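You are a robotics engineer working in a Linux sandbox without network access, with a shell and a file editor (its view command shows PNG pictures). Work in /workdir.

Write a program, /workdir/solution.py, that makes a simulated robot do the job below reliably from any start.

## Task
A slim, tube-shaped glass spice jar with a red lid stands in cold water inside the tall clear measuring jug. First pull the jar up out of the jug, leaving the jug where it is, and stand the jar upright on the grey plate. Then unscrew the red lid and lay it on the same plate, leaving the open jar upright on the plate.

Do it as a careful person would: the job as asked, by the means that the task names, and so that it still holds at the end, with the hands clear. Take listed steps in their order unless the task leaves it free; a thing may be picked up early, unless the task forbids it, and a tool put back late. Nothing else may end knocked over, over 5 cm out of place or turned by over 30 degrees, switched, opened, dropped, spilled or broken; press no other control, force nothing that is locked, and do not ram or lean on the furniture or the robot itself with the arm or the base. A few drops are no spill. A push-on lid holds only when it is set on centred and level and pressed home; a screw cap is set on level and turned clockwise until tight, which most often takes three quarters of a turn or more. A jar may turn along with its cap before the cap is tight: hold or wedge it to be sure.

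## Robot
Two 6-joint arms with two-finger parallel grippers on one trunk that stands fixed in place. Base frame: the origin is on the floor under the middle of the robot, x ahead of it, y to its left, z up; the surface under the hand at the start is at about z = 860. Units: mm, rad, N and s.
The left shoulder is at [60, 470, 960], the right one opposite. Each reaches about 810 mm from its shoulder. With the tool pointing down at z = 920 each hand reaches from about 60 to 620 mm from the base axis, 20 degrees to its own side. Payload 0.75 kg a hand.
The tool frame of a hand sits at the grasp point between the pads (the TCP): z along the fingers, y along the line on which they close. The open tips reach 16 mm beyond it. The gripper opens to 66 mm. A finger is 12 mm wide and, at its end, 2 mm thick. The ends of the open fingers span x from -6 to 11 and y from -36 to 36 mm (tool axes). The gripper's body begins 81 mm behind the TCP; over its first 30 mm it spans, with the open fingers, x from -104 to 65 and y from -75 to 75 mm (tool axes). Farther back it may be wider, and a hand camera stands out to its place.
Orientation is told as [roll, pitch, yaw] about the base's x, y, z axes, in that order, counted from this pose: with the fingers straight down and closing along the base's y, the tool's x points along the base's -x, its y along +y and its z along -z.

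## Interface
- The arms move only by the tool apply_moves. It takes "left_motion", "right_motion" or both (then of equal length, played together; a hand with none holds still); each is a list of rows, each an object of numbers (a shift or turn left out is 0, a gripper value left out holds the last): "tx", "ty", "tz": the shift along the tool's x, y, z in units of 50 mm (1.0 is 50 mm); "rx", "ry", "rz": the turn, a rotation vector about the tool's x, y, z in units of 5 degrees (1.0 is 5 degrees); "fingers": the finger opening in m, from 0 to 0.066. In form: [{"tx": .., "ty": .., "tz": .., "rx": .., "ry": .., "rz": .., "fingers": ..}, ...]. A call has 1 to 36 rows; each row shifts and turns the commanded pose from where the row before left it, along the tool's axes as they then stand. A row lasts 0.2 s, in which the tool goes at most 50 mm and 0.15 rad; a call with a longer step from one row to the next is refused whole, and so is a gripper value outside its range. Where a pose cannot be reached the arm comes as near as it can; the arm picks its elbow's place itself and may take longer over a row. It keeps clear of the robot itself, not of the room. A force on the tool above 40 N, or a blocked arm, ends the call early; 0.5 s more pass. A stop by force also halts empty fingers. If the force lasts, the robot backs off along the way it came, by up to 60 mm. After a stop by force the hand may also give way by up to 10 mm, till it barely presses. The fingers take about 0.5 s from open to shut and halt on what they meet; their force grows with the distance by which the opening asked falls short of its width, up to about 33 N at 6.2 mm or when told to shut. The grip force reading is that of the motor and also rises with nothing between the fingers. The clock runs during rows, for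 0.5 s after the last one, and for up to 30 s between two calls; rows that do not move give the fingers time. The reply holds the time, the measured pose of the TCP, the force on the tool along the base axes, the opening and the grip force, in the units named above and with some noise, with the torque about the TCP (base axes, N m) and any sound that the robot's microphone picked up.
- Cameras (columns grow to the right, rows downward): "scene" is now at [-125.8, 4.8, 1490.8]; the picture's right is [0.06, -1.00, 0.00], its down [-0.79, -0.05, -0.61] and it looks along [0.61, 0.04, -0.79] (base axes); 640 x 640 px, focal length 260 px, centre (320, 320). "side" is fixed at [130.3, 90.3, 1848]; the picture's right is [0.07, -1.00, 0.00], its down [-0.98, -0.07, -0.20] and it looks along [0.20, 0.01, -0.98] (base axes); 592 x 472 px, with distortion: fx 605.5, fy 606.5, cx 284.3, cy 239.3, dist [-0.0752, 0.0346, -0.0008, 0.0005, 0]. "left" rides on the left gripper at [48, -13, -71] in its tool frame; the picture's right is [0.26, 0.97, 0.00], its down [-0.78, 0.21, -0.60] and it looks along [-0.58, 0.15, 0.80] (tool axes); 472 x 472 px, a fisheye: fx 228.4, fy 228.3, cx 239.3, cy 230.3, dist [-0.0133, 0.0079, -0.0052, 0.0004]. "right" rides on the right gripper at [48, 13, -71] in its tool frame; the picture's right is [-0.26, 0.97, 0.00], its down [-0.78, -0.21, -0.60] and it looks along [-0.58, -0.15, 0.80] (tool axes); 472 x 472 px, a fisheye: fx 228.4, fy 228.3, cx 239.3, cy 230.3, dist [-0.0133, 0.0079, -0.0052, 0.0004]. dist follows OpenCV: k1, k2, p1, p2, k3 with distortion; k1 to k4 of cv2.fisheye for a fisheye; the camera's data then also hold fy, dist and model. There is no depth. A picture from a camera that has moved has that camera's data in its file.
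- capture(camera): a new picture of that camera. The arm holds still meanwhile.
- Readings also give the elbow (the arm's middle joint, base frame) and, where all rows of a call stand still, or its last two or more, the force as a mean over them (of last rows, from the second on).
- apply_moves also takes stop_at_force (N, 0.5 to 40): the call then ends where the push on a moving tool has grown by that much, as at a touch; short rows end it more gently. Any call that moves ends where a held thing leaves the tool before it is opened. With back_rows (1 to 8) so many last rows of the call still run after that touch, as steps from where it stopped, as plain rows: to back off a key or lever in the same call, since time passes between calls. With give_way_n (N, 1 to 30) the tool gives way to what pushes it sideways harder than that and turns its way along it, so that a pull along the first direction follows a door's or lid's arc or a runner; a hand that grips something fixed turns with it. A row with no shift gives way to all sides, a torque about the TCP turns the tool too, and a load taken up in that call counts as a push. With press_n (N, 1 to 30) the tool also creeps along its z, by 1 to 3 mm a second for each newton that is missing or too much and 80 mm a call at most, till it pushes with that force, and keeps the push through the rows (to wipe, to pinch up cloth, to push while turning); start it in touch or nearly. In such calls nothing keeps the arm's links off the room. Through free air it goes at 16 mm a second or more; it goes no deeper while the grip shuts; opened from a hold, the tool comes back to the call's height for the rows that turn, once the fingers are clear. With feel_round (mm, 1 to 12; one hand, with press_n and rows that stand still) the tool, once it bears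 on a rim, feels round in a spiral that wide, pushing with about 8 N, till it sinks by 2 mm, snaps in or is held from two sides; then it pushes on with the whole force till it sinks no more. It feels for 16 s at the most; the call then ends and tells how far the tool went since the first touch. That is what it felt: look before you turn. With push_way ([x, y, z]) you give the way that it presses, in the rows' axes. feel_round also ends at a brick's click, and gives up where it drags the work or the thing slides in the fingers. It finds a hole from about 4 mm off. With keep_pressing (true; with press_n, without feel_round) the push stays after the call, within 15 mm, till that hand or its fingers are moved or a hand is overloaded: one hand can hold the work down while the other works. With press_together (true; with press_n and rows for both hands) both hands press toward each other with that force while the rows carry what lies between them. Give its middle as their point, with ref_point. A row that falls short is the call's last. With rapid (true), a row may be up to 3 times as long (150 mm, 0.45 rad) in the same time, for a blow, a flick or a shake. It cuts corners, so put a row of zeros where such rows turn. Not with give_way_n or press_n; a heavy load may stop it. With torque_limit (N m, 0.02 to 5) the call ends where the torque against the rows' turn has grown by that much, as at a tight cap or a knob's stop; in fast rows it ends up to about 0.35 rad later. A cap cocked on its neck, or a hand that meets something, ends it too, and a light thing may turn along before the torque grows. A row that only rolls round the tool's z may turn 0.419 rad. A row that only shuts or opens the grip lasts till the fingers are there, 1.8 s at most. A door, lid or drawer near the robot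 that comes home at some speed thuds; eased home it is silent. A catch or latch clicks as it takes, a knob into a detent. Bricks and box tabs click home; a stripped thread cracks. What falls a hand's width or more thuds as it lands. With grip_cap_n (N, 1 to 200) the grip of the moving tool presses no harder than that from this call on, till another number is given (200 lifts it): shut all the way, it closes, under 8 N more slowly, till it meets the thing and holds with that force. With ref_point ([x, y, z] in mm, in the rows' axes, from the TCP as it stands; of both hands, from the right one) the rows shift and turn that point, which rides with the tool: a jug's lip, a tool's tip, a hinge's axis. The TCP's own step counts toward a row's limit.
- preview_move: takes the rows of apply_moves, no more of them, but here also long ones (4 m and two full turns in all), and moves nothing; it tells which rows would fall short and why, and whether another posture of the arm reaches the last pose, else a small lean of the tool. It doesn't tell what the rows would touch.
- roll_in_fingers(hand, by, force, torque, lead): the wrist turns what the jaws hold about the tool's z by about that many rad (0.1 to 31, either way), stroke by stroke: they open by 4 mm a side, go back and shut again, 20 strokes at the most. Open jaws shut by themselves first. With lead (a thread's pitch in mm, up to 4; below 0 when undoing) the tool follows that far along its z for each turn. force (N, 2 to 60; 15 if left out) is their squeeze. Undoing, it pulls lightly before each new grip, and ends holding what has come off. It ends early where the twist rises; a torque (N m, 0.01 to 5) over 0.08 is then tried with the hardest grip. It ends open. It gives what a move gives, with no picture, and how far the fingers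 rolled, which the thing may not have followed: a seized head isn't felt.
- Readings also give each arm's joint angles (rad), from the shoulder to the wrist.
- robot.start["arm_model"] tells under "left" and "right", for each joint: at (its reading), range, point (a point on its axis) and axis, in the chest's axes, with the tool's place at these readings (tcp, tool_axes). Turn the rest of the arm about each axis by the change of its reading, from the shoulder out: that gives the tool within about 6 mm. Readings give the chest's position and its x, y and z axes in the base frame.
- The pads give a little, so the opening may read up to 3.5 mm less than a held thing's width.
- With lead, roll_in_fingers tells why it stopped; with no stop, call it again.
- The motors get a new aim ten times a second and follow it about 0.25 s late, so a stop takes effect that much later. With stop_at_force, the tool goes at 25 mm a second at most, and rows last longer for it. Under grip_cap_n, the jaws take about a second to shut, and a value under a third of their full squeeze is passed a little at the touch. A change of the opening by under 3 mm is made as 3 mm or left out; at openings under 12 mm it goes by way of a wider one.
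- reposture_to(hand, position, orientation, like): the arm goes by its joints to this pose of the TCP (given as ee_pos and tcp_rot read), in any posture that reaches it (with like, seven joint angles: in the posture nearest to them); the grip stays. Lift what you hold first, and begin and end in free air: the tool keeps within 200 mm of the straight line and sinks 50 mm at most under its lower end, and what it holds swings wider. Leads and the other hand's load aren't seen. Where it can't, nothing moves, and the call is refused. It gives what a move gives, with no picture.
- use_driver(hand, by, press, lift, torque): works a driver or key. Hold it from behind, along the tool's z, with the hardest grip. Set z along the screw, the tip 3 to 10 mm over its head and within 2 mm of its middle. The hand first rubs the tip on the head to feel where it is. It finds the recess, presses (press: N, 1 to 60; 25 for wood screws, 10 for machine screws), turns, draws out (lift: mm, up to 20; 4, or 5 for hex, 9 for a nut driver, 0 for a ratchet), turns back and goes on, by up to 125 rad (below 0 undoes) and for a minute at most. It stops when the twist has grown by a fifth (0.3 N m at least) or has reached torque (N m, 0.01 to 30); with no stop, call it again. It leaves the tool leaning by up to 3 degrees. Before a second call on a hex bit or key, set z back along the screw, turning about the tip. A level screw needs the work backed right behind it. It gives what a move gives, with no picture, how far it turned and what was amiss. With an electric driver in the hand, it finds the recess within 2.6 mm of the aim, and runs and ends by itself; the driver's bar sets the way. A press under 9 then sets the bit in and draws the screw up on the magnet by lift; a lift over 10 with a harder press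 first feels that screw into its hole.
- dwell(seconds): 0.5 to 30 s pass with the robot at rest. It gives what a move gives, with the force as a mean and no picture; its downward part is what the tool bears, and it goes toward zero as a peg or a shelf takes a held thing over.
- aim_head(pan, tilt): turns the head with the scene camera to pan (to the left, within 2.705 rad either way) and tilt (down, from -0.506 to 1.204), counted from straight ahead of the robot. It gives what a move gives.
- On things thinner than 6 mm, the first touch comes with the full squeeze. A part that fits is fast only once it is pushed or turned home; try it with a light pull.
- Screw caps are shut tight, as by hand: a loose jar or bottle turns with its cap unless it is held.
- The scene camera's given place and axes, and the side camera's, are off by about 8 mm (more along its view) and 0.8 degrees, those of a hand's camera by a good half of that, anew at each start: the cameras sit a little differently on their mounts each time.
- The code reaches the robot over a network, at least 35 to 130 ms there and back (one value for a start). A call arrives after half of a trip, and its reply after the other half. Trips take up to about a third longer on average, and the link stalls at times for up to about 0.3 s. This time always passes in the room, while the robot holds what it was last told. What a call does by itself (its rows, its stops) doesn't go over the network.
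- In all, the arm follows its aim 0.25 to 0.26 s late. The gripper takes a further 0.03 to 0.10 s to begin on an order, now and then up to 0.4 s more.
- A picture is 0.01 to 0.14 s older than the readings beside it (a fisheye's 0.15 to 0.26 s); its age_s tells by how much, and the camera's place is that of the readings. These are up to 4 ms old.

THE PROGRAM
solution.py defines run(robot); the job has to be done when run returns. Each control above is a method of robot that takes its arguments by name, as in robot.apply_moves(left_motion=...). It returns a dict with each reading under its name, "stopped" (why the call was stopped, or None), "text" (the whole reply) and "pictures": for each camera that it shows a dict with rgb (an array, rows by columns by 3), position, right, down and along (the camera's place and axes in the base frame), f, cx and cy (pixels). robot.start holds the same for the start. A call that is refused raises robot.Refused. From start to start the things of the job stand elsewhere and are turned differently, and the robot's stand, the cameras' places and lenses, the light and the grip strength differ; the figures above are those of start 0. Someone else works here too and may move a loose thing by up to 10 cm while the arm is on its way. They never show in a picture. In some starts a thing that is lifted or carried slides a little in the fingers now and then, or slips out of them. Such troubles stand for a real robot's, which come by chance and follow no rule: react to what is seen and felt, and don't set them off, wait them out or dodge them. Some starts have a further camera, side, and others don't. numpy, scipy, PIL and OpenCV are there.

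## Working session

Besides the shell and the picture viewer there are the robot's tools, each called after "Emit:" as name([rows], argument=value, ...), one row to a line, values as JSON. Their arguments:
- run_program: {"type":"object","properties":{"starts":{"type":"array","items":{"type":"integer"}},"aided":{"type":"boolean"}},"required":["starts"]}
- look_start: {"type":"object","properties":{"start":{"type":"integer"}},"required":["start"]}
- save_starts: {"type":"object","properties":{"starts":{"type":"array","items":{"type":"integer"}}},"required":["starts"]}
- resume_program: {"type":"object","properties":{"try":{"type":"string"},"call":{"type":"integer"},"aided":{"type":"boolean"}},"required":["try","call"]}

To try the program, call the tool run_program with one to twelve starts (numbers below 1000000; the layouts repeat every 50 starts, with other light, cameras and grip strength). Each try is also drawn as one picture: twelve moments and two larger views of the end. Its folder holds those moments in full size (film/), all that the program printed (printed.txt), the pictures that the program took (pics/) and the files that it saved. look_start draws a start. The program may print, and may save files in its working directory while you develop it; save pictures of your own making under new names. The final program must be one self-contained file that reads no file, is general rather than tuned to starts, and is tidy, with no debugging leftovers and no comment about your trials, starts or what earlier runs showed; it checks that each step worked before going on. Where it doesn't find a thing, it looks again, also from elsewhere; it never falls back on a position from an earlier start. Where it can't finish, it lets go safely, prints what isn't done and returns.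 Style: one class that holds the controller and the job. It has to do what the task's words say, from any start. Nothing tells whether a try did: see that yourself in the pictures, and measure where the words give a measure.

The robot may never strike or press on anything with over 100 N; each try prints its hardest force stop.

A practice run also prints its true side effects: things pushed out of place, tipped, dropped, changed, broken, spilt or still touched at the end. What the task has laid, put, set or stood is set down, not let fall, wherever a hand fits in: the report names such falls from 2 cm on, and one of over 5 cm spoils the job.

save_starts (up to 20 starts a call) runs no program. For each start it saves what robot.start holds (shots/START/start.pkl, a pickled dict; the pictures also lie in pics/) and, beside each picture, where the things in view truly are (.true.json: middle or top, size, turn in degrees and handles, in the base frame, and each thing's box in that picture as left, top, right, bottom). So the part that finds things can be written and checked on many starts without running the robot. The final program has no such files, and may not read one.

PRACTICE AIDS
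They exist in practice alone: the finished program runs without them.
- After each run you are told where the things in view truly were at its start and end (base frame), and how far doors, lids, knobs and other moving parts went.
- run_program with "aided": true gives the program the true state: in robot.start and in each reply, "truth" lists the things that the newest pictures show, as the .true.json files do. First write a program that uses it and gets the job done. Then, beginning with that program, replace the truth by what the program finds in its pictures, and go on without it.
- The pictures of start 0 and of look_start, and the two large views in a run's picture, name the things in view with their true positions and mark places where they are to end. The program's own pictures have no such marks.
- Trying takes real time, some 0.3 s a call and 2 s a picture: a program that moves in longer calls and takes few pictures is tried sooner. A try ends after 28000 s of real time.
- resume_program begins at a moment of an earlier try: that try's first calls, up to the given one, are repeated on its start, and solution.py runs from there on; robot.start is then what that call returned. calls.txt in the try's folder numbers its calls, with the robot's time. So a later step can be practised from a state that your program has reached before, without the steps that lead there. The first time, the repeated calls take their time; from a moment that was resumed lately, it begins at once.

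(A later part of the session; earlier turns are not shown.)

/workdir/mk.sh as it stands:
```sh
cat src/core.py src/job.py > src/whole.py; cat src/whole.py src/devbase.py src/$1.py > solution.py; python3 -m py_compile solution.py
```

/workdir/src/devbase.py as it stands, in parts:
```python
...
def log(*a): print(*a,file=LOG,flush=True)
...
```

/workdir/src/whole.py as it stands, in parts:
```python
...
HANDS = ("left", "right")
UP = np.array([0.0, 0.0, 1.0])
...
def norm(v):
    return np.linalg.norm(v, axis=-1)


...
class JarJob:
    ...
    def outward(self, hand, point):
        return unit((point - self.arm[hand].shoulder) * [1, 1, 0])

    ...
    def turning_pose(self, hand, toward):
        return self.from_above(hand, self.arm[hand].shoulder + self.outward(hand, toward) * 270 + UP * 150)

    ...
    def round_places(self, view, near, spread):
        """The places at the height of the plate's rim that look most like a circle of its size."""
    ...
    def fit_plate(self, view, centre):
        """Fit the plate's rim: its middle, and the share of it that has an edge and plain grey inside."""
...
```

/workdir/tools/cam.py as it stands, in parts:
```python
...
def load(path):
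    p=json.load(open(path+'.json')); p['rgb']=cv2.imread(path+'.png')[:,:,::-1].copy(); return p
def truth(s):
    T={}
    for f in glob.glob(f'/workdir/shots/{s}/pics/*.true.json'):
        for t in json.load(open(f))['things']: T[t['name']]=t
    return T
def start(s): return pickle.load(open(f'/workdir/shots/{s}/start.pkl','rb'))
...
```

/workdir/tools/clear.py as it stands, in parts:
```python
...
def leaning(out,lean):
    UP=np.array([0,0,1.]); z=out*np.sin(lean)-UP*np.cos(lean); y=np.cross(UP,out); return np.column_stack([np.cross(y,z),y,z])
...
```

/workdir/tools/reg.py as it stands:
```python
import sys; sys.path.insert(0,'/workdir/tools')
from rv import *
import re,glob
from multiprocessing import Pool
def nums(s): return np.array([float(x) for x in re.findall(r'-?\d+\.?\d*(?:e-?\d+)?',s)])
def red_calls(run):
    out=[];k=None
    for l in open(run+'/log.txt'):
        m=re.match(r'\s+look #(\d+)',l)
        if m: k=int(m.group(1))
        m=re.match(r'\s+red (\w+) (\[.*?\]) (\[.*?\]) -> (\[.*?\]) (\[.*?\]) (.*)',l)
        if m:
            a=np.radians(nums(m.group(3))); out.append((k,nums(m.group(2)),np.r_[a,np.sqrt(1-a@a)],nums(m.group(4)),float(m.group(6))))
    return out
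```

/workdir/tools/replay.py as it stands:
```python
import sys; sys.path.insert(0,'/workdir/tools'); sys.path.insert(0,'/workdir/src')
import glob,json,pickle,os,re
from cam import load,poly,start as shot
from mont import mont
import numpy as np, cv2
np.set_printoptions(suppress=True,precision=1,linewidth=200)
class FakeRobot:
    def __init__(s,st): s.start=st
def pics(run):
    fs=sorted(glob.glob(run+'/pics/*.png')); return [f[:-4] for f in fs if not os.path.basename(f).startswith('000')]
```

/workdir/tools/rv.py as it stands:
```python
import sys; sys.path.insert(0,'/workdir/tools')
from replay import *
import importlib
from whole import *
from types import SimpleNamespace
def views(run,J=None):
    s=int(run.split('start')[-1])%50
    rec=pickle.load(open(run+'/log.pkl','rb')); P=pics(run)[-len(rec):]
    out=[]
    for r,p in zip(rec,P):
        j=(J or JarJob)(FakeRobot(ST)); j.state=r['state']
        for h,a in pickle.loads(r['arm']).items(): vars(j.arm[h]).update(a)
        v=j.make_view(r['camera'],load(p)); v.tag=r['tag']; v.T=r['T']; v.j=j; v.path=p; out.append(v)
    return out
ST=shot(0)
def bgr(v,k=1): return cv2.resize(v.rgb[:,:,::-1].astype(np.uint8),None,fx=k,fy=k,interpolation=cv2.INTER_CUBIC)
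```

View /workdir/runs/013_start39/film.png

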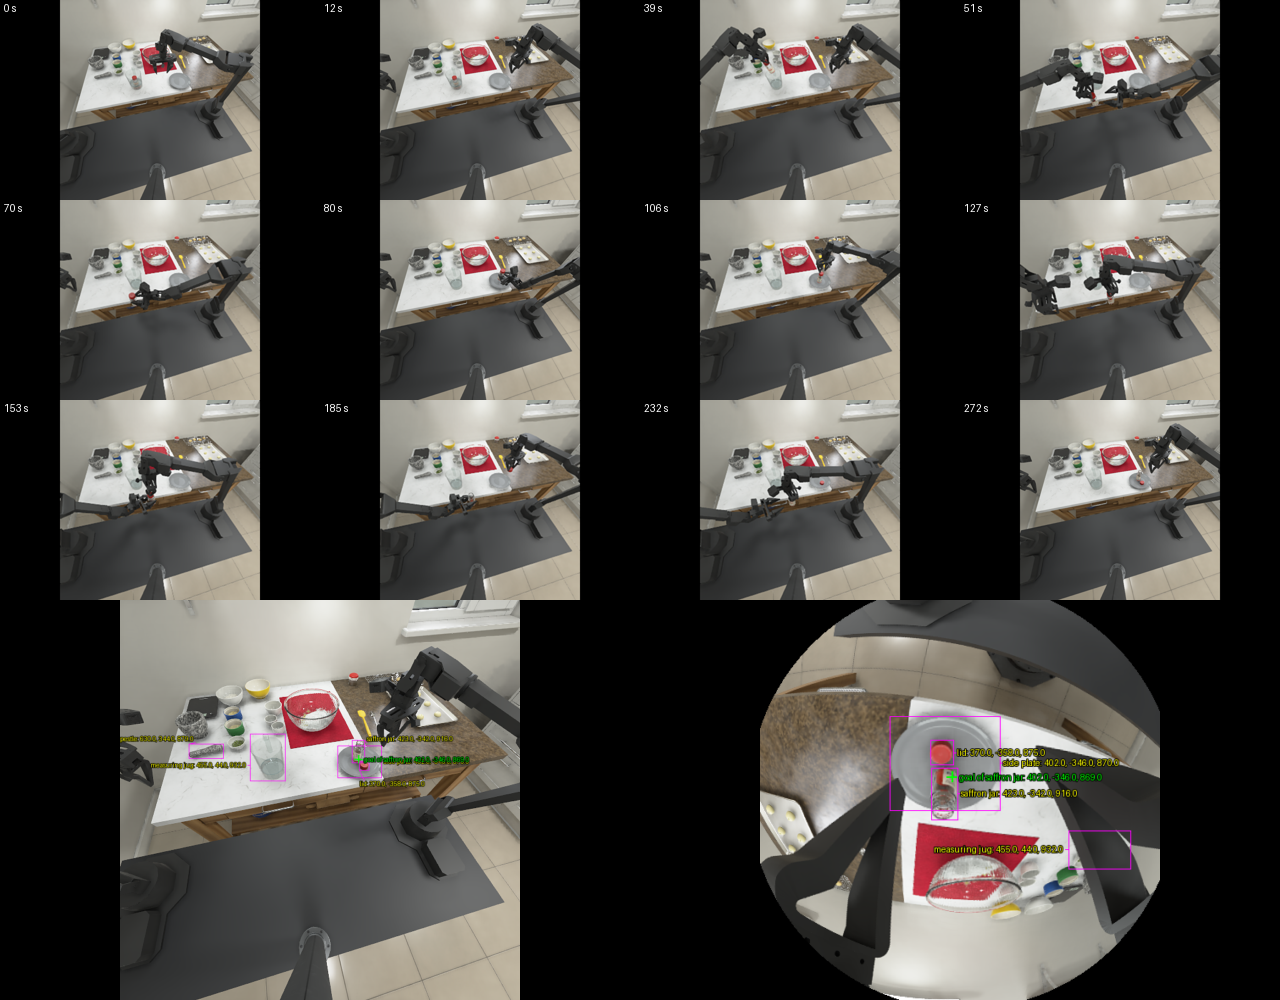

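```bash
cd /workdir; cat > tools/fk.py <<'E'
import sys; sys.path.insert(0,'/workdir/tools')
import numpy as np, pickle
from scipy.spatial.transform import Rotation as Ro
from scipy.spatial import cKDTree
from scipy.optimize import least_squares
from clear import hand as boxes
S=pickle.load(open('/workdir/shots/39/start.pkl','rb'))
def fk(h,q):
    m=S['arm_model'][h]; R=np.eye(3); t=np.zeros(3)
    for k in range(7):
        a=np.array(m['axis'][k],float)
        if not a.any(): continue
        p=np.array(m['point'][k]); r=Ro.from_rotvec(a/np.linalg.norm(a)*(q[k]-m['at'][k])).as_matrix()
        t=t+R@(p-r@p); R=R@r
    return R@m['tcp']+t+[0,0,960], R@np.array(m['tool_axes']).T
def ik(h,p,A,q0):
    def f(x):
        q=np.insert(x,2,0); P,R=fk(h,q); return np.r_[(P-p)/100,Ro.from_matrix(R@A.T).as_rotvec()]
    return np.insert(least_squares(f,np.delete(q0,2)).x,2,0)
def gap(pa,oa,pb,ob):
    A=boxes(oa);B=boxes(ob); best=(1e9,)
    for kb,b in B.items():
        t=cKDTree(b@pb[1].T+pb[0])
        for ka,a in A.items():
            d=t.query(a[::3]@pa[1].T+pa[0])[0].min()
            if d<best[0]: best=(round(d),ka,kb)
    return best
E
cat > /tmp/t.py <<'E'
import sys; sys.path[:0]=['/workdir/tools','/workdir/src']
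from fk import *
from rv import *
j=JarJob(FakeRobot(S))
giver=fk('right',[1.25,0.27,0,1.215,0,1.676,-0.572]); print(giver[0])
top=np.array([198,-60,1058.])
for h,pitch in((30,.03),(57,.27)):
  point=top-UP*(103-h); A=leaning(j.outward('left',point),np.pi/2-pitch)
  for back,shift in ((115,0),(115,110)):
    qa=ik('left',*j.turning_pose('left',top),[1.3,0,0,1.5,0,1.5,0]); qb=ik('left',point-A@[3.6,0,back],A,[1.3,.4,0,2.2,0,-1,0])
    g=(giver[0]+j.outward('left',top)*shift+UP*80*(shift>0),giver[1])
    print(h,shift,[gap(fk('left',qa+(qb-qa)*s),66,g,38) for s in np.linspace(0,1,9)])
E
python3 /tmp/t.py 2>&1 | tail -8; python3 tools/clear.py | head -7
```

```text
[ 196.3  -59.6 1059.3]
30 0 [(52, 'dummy', 'dummy'), (15, 'dummy', 'dummy'), (0, 'dummy', 'dummy'), (0, 'dummy', 'dummy'), (0, 'dummy', 'dummy'), (18, 'dummy', 'dummy'), (39, 'dummy', 'dummy'), (66, 'dummy', 'dummy'), (106, 'dummy', 'dummy')]
30 110 [(160, 'dummy', 'dummy'), (133, 'dummy', 'dummy'), (120, 'dummy', 'dummy'), (121, 'dummy', 'dummy'), (132, 'dummy', 'dummy'), (149, 'dummy', 'dummy'), (172, 'dummy', 'dummy'), (202, 'dummy', 'dummy'), (241, 'dummy', 'dummy')]
57 0 [(52, 'dummy', 'dummy'), (30, 'dummy', 'dummy'), (14, 'dummy', 'dummy'), (6, 'dummy', 'dummy'), (4, 'dummy', 'dummy'), (8, 'dummy', 'dummy'), (19, 'dummy', 'dummy'), (36, 'dummy', 'dummy'), (59, 'dummy', 'dummy')]
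57 110 [(160, 'dummy', 'dummy'), (143, 'dummy', 'dummy'), (131, 'dummy', 'dummy'), (125, 'dummy', 'dummy'), (124, 'dummy', 'dummy'), (129, 'dummy', 'dummy'), (139, 'dummy', 'dummy'), (156, 'dummy', 'dummy'), (178, 'dummy', 'dummy')]
0 0 30 [(0, 43, 'tip', 'knuckle'), (30, 40, 'tip', 'knuckle'), (45, 40, 'tip', 'knuckle'), (60, 34, 'rail', 'dummy'), (135, 40, 'tip', 'knuckle')] low -35
0 10 60 [(0, 7, 'dummy', 'dummy'), (30, 12, 'dummy', 'dummy'), (45, 12, 'rail', 'dummy'), (60, 0, 'rail', 'dummy'), (135, 10, 'fish', 'dummy')] low 7
0 15 55 [(0, 3, 'dummy', 'dummy'), (30, 8, 'dummy', 'dummy'), (45, 4, 'rail', 'dummy'), (60, 1, 'rail', 'dummy'), (135, 2, 'fish', 'dummy')] low 9
0 15 62 [(0, 0, 'dummy', 'dummy'), (30, 2, 'dummy', 'dummy'), (45, 4, 'rail', 'dummy'), (60, 1, 'rail', 'dummy'), (135, 1, 'fish', 'dummy')] low 16
0 22 48 [(0, 1, 'dummy', 'dummy'), (30, 1, 'dummy', 'dummy'), (45, 1, 'rail', 'dummy'), (60, 0, 'rail', 'dummy'), (135, 0, 'fish', 'dummy')] low 12
0 22 55 [(0, 0, 'dummy', 'dummy'), (30, 0, 'arm', 'dummy'), (45, 0, 'arm', 'dummy'), (60, 0, 'rail', 'dummy'), (135, 1, 'fish', 'dummy')] low 19
0 30 40 [(0, 1, 'arm', 'dummy'), (30, 1, 'arm', 'dummy'), (45, 0, 'knuckle', 'dummy'), (60, 1, 'rail', 'dummy'), (135, 1, 'fish', 'dummy')] low 17
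```

```bash
cd /workdir; python3 tools/clear.py | tail -7; for s in 2 9 21; do echo == $s; grep -n "UNFIN\|STOP\|MARK\|KEY" runs/013_start$s/log.txt | cut -c1-200; done; python3 - <<'E'
import sys; sys.path[:0]=['/workdir/tools']
from cam import truth
import numpy as np
for s in range(40):
    t=truth(s)
    try: print(s,np.array(t['measuring jug']['centre'][:2],int),int(t['measuring jug']['yaw']),np.array(t['lid']['centre'][:2],int),np.array(t['side plate']['centre'][:2],int),end=' ;; ' if s%2==0 else '\n')
    except Exception as e: print(s,e)
E
```

```text
0.15 0 30 [(0, 43, 'tip', 'knuckle'), (30, 40, 'tip', 'knuckle'), (45, 40, 'tip', 'knuckle'), (60, 39, 'rail', 'dummy'), (135, 32, 'fish', 'dummy')] low -35
0.15 10 60 [(0, 15, 'tip', 'blade'), (30, 15, 'tip', 'blade'), (45, 15, 'blade', 'knuckle'), (60, 5, 'rail', 'dummy'), (135, 7, 'rail', 'dummy')] low 7
0.15 15 55 [(0, 18, 'tip', 'blade'), (30, 17, 'tip', 'blade'), (45, 16, 'rail', 'dummy'), (60, 1, 'rail', 'dummy'), (135, 0, 'fish', 'dummy')] low 9
0.15 15 62 [(0, 12, 'dummy', 'dummy'), (30, 12, 'tip', 'blade'), (45, 10, 'blade', 'knuckle'), (60, 1, 'rail', 'dummy'), (135, 1, 'fish', 'dummy')] low 16
0.15 22 48 [(0, 12, 'dummy', 'dummy'), (30, 12, 'dummy', 'dummy'), (45, 4, 'rail', 'dummy'), (60, 0, 'rail', 'dummy'), (135, 0, 'knuckle', 'dummy')] low 12
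0.15 22 55 [(0, 5, 'dummy', 'dummy'), (30, 5, 'dummy', 'dummy'), (45, 6, 'rail', 'dummy'), (60, 1, 'rail', 'dummy'), (135, 0, 'rail', 'dummy')] low 19
0.15 30 40 [(0, 7, 'dummy', 'dummy'), (30, 1, 'rail', 'dummy'), (45, 0, 'knuckle', 'dummy'), (60, 0, 'knuckle', 'dummy'), (135, 0, 'knuckle', 'arm')] low 17
== 2
3:== MARK stand_jar call 7 t 11.5
58:== MARK unscrew call 54 t 87.9
98:== MARK lay_lid call 91 t 161.3
104:UNFINISHED lay_lid Unfinished('the plate is not where it was') follow_plate < place_from_above < lay_lid < f
105:== MARK lay_lid_again call 96 t 172.5
109:UNFINISHED lay_lid Unfinished('the plate is not where it was') follow_plate < place_from_above < lay_lid < f
110:== MARK lay_lid_again call 99 t 176.9
114:UNFINISHED lay_lid Unfinished('the plate is not where it was') follow_plate < place_from_above < lay_lid < f
115:== MARK lay_lid_again call 102 t 181.4
119:UNFINISHED lay_lid Unfinished('the plate is not where it was') follow_plate < place_from_above < lay_lid < f
120:== MARK put_down call 105 t 185.7
137:== MARK end call 135 t 264.4
== 9
3:== MARK stand_jar call 6 t 11.1
57:== MARK unscrew call 52 t 83.8
97:== MARK lay_lid call 96 t 175.8
103:UNFINISHED lay_lid Unfinished('the plate is not where it was') follow_plate < place_from_above < lay_lid < f
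104:== MARK lay_lid_again call 101 t 187.3
108:UNFINISHED lay_lid Unfinished('the plate is not where it was') follow_plate < place_from_above < lay_lid < f
109:== MARK lay_lid_again call 104 t 191.5
113:UNFINISHED lay_lid Unfinished('the plate is not where it was') follow_plate < place_from_above < lay_lid < f
114:== MARK lay_lid_again call 107 t 195.7
118:UNFINISHED lay_lid Unfinished('the plate is not where it was') follow_plate < place_from_above < lay_lid < f
119:== MARK put_down call 110 t 200.0
136:== MARK end call 139 t 274.2
== 21
3:== MARK stand_jar call 6 t 11.5
56:== MARK unscrew call 53 t 85.4
73:UNFINISHED unscrew Unfinished('the lid is not seen in the right hand') check_lid < pick_up < hold_jar < unscrew < f
74:== MARK unscrew_again call 69 t 107.4
98:== MARK lay_lid call 92 t 157.6
108:   STOP 101 stopped in row 3 (right hand): the force on the tool passed its limit at 46 N (the readings are from after the stop); the commanded pose is now the measured one
109:UNFINISHED lay_lid Unfinished('stopped in row 3 (right hand): the force on the tool passed its limit at 46 N (the readings are from after the stop); the commanded pose is now the measured one') pl
110:== MARK lay_lid_again call 102 t 179.1
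125:== MARK stand_open_jar call 113 t 198.9
148:== MARK end call 138 t 250.7
0 [396 200] 0 [381 200] [384  -5] ;; 1 [455 190] 0 [440 190] [394 -65]
2 [505 214] 0 [490 214] [459  11] ;; 3 [455  66] 0 [440  66] [ 437 -189]
4 [455 104] 0 [440 104] [ 408 -278] ;; 5 [423 100] 0 [408 100] [ 427 -252]
6 [505 117] 0 [490 117] [ 449 -134] ;; 7 [455 187] 0 [440 187] [ 422 -123]
8 [455  59] 0 [440  59] [ 387 -175] ;; 9 [411 150] 0 [396 150] [456 -32]
10 [455 191] 0 [440 191] [ 407 -157] ;; 11 [455  62] 0 [440  62] [ 398 -212]
12 [447 100] 0 [432 100] [ 476 -135] ;; 13 [476 150] 0 [461 150] [ 457 -247]
14 [505 260] 0 [490 260] [ 460 -139] ;; 15 [453 100] 0 [438 100] [ 461 -244]
16 [405 134] 0 [390 134] [ 373 -119] ;; 17 [505 250] 0 [490 250] [457 -13]
18 [405 142] 0 [390 142] [ 384 -233] ;; 19 [423 150] 0 [408 150] [ 380 -232]
20 [410 200] 0 [395 200] [ 405 -124] ;; 21 [405  82] 0 [390  82] [ 328 -228]
22 [425 150] 0 [410 150] [401 -50] ;; 23 [455  65] 0 [440  65] [ 387 -154]
24 [455 113] 0 [440 113] [ 402 -158] ;; 25 [446 150] 0 [431 150] [463 -55]
26 [405 243] 0 [390 243] [378  46] ;; 27 [455  84] 0 [440  84] [ 421 -270]
28 [455 255] 0 [440 255] [404  40] ;; 29 [455 148] 0 [440 148] [456 -95]
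30 [455 261] 0 [440 261] [ 387 -113] ;; 31 [505 166] 0 [490 166] [455 -47]
32 [455 118] 0 [440 118] [ 416 -208] ;; 33 [455 153] 0 [440 153] [399 -61]
34 [505 136] 0 [490 136] [ 424 -144] ;; 35 [405 101] 0 [390 101] [ 365 -250]
36 [455  78] 0 [440  78] [ 438 -150] ;; 37 [367 150] 0 [352 150] [ 408 -146]
38 [455 116] 0 [440 116] [ 426 -213] ;; 39 [455  44] 0 [440  44] [ 402 -346]
```

```bash
cd /workdir; sed -n 98,137p runs/013_start2/log.txt | cut -c1-200; cat > /tmp/t.py <<'E'
import sys; sys.path[:0]=['/workdir/tools','/workdir/src']
from rv import *
ims=[]
for s in (2,9,39,21):
    V=[v for v in views(f'runs/013_start{s}') if v.tag.startswith('lay_lid') and v.camera in HANDS]
    row=[bgr(v,0.8) for v in V[1:4]]
    while len(row)<3: row.append(row[0]*0)
    ims.append(np.hstack(row))
cv2.imwrite('out/m.png',np.vstack(ims[:3]))
E
python3 /tmp/t.py
```

```text
== MARK lay_lid call 91 t 161.3
  look #27 left lid [ 197   61 1075] t2 y-88 | jar [200  65 999] t1 y117
     red left [ 197.5   57.5 1084.4] [ 0.5 -2. ] -> [ 196.4   57.9 1084.3] [ 0.5 -2. ] 0.95
   settle l [ 377.6   96.4 1053.1] [-0.2  0.8  0.6] lead [ 0.5  0.3 -4.7]
  look #28 left lid [ 377   99 1042] t1 y-66 | jar [200  65 999] t1 y117
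     plate left None [0.26, 0.0, 0.0, 0.0] true [456.0, 9.0, 870.0]
UNFINISHED lay_lid Unfinished('the plate is not where it was') follow_plate < place_from_above < lay_lid < f
== MARK lay_lid_again call 96 t 172.5
   settle l [ 377.6   96.4 1053.1] [ 1.8 -0.7  2.1] lead [-1.3  0.9 -6.8]
  look #29 left lid [ 380   98 1044] t1 y-66 | jar [200  64 999] t1 y117
     plate left None [0.28, 0.0, 0.0, 0.0] true [456.0, 9.0, 870.0]
UNFINISHED lay_lid Unfinished('the plate is not where it was') follow_plate < place_from_above < lay_lid < f
== MARK lay_lid_again call 99 t 176.9
   settle l [ 377.6   96.4 1053.1] [-1.   1.7 -2.6] lead [-0.3 -0.8 -4.2]
  look #30 left lid [ 377  100 1037] t1 y-66 | jar [200  64 999] t1 y117
     plate left None [0.29, 0.0, 0.05, 0.0] true [456.0, 9.0, 870.0]
UNFINISHED lay_lid Unfinished('the plate is not where it was') follow_plate < place_from_above < lay_lid < f
== MARK lay_lid_again call 102 t 181.4
   settle l [ 377.6   96.4 1053.1] [ 0.1 -0.8  1.2] lead [-0.3 -0.1 -5.4]
  look #31 left lid [ 378   98 1043] t1 y-66 | jar [200  64 999] t1 y117
     plate left None [0.32, 0.0, 0.0, 0.0] true [456.0, 9.0, 870.0]
UNFINISHED lay_lid Unfinished('the plate is not where it was') follow_plate < place_from_above < lay_lid < f
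== MARK put_down call 105 t 185.7
   settle l [ 377.5   95.6 1053. ] [0.6 0.  1.6] lead [-1.  -0.1 -7. ]
   settle l [ 431.4   33.1 1051.7] [-0.6  0.   0.1] lead [-0.4 -0.1 -7.1]
   settle l [434.4  29.5 916. ] [ 2.4 -0.  -0.4] lead [-2.8 -0.1 -6.8]
   before left 201.0 [434.3  28.9 886.5] z [  4.8  -5.7 -56.8] F [-15.2, 20.1, -0.9] T [-0.34, -0.3, -0.03] op 37.7 33.0 q [0.867, 0.794, 0.0, 0.922, 0.0, 1.297, 0.002]
   let go left 203.1 [434.2  28.7 886.6] z [  4.8  -5.7 -56.8] F [-1.1, 1.4, -0.2] T [-0.11, -0.14, -0.01] op 52.7 0.0 q [0.867, 0.794, 0.0, 0.922, 0.0, 1.297, 0.002]
   settle l [ 200.8   61.3 1079. ] [-1.9 -1.1 -1.2] [ 0.4  0.5 -0.6] lead [-1.3  0.5 -5.1]
   settle l [ 201.1   61.9 1024. ] [ 0.3 -1.9  1.3] [ 0.8  0.3 -0.9] lead [-2.4  2.  -5.6]
   grip left 224.0 [ 200.8   62.3 1022.5] z [ -7.7 -27.9 -49.5] F [-0.5, 3.0, 0.6] T [-0.37, -0.14, 0.12] op 41.8 33.3 q [1.077, 0.002, 0.0, 1.787, 0.428, 0.997, -0.927]
   before right 224.0 [180.7  67.3 982.4] z [12.8 55.8 -3.4] F [-1.3, 0.5, 0.3] T [0.15, 0.01, -0.02] op 41.1 32.8 q [1.353, 0.342, 0.0, 2.094, 0.009, -0.806, -0.063]
   let go right 225.2 [180.7  67.4 982.5] z [12.8 55.8 -3.4] F [0.1, -0.1, -2.0] T [0.12, -0.11, 0.06] op 66.0 0.1 q [1.353, 0.342, 0.0, 2.094, 0.009, -0.805, -0.063]
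   settle l [ 202.9   64.6 1106.4] [-3.2  1.4 -2.2] lead [ 0.8  0.6 -3.4]
   settle l [ 198.7   67.7 1106.4] [ 1.3 -0.3  1.6] lead [-0.5  0.9 -5. ]
   settle l [ 464.2   -6.5 1105.4] [-0.6  2.  -0.8] lead [ 0.2 -1.1 -4.2]
   settle l [474.2 -18.2 969.5] [ 2.2 -0.5  0.5] lead [-2.  -0.7 -4.7]
   before left 257.0 [473.7 -19.3 942.8] z [ 19.2 -22.7 -49. ] F [-7.9, 11.1, -0.3] T [-0.23, -0.38, -0.04] op 41.8 32.3 q [0.869, 0.703, 0.0, 0.99, 0.0, 0.902, -0.002]
   let go left 258.6 [474.  -18.8 942.8] z [ 19.3 -22.6 -49. ] F [2.0, -1.9, 0.1] T [0.09, 0.14, -0.02] op 52.7 0.0 q [0.869, 0.703, 0.0, 0.99, -0.003, 0.906, -0.002]
== MARK end call 135 t 264.4
```

View /workdir/out/m.png

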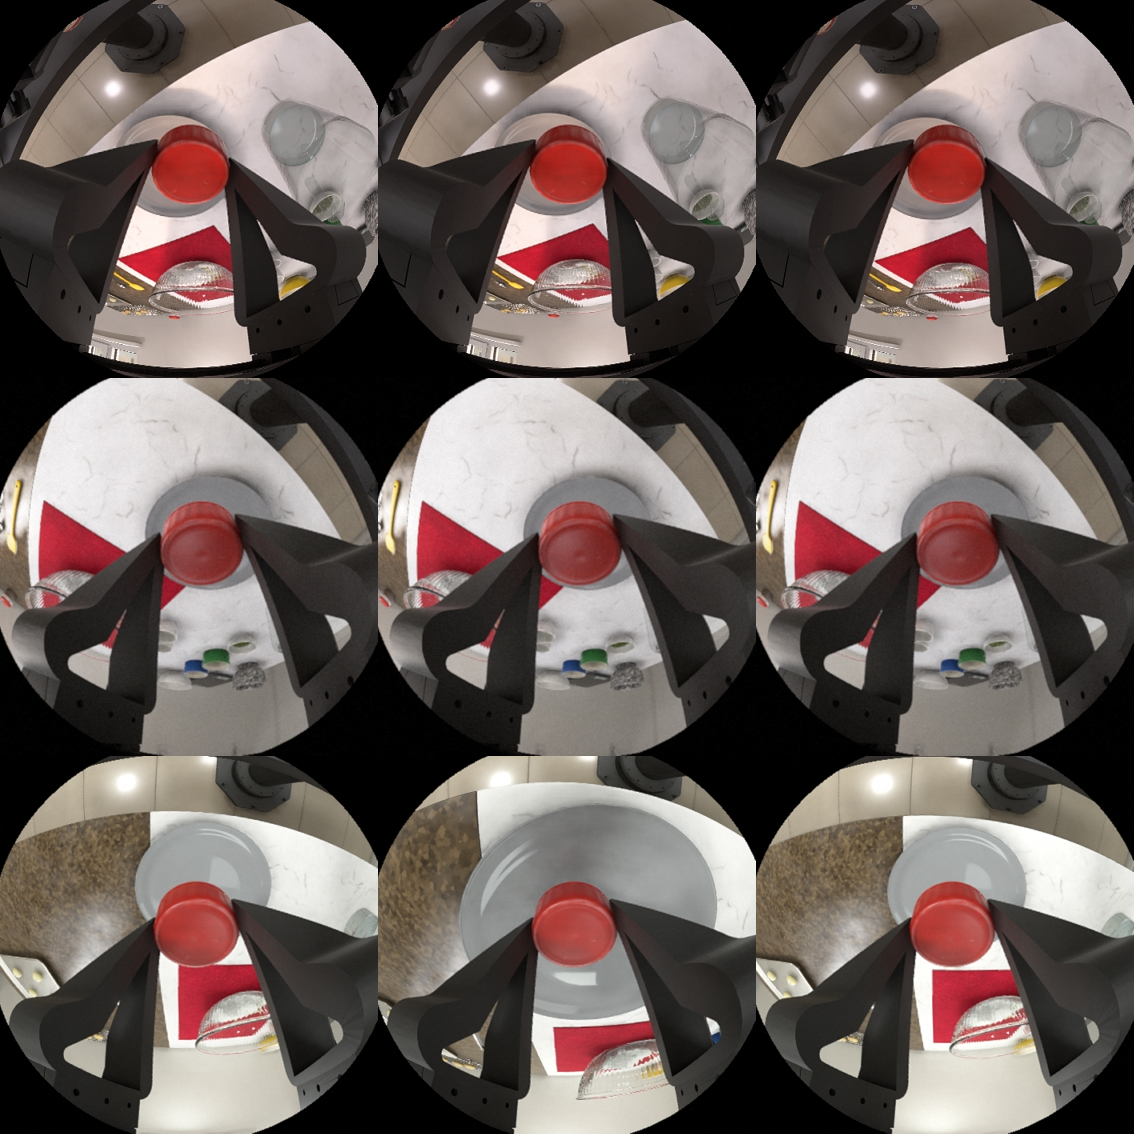

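```bash
cd /workdir; cat > /tmp/t.py <<'E'
import sys; sys.path[:0]=['/workdir/tools','/workdir/src']
from reg import *
def one(s):
    run=f'runs/013_start{s}'; V=views(run); out=[]; k=None; last=None
    for l in open(run+'/log.txt'):
        m=re.match(r'\s+look #(\d+)',l)
        if m: k=int(m.group(1))
        m=re.match(r'\s+plate (\w+) (None|\[.*?\]) \[',l)
        if m:
            v=V[k]; T=np.array(v.T['side plate']['centre']) if 'side plate' in v.T else last
            if v.camera in HANDS:
                fits=[v.j.fit_plate(v,c) for c in v.j.round_places(v,last,140)]
                own=v.j.fit_plate(v,np.r_[last[:2],880])
                b=max(fits,key=lambda f:f[1])
                out.append(f"{s} #{k} {v.tag[:8]} h{v.position[2]-880:.0f} best {b[1]:.2f} {np.round(b[0]-T)} own {own[1]:.2f} {np.round(own[0]-T)}")
            if m.group(2)!='None': last=nums(m.group(2))
    return out
with Pool(2) as p:
    for o in p.map(one,(7,2,39,21,23,26,9,5)): print('\n'.join(x for x in o if float(x.split('best ')[1][:4])<0.62))
E
sh mk.sh full; python3 /tmp/t.py
```

```text
7 #28 lay_lid h246 best 0.56 [ 5. -2.  9.] own 0.54 [ 5. -2.  9.]
2 #28 lay_lid h243 best 0.26 [-2. -5.  9.] own 0.26 [-2. -5.  9.]
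2 #29 lay_lid_ h243 best 0.28 [  0. -10.   9.] own 0.29 [ -0. -10.  10.]
2 #30 lay_lid_ h240 best 0.29 [-0. -3. 10.] own 0.29 [-0. -3. 10.]
2 #31 lay_lid_ h243 best 0.32 [ 1. -9.  9.] own 0.32 [ 1. -9.  9.]
39 #28 lay_lid h236 best 0.49 [-14. -16.   5.] own 0.46 [-14. -16.   5.]
39 #29 lay_lid h92 best 0.43 [-2. -5. 11.] own 0.32 [-11. -19.   9.]
39 #30 lay_lid_ h228 best 0.51 [-12. -15.   6.] own 0.45 [-13. -16.   6.]
39 #31 lay_lid_ h91 best 0.51 [-3. -6. 10.] own 0.34 [-12. -16.   8.]
39 #33 stand_op h205 best 0.61 [ -9. -11.   8.] own 0.59 [ -9. -11.   8.]
21 #30 lay_lid_ h243 best 0.61 [ 4.  5. 10.] own 0.61 [ 4.  5. 10.]
21 #34 stand_op h153 best 0.60 [5. 2. 9.] own 0.63 [6. 2. 9.]
23 #28 lay_lid h240 best 0.48 [  5. -16.  16.] own 0.48 [  5. -16.  16.]
26 #24 lay_lid h237 best 0.56 [3. 5. 9.] own 0.57 [3. 5. 8.]
9 #28 lay_lid h235 best 0.22 [-8.  3. 12.] own 0.23 [-8.  3. 12.]
9 #29 lay_lid_ h235 best 0.22 [-7.  3.  9.] own 0.23 [-7.  3.  9.]
9 #30 lay_lid_ h235 best 0.18 [-8.  3.  9.] own 0.20 [-8.  3. 10.]
9 #31 lay_lid_ h236 best 0.25 [-8.  3. 11.] own 0.26 [-8.  3. 11.]
```

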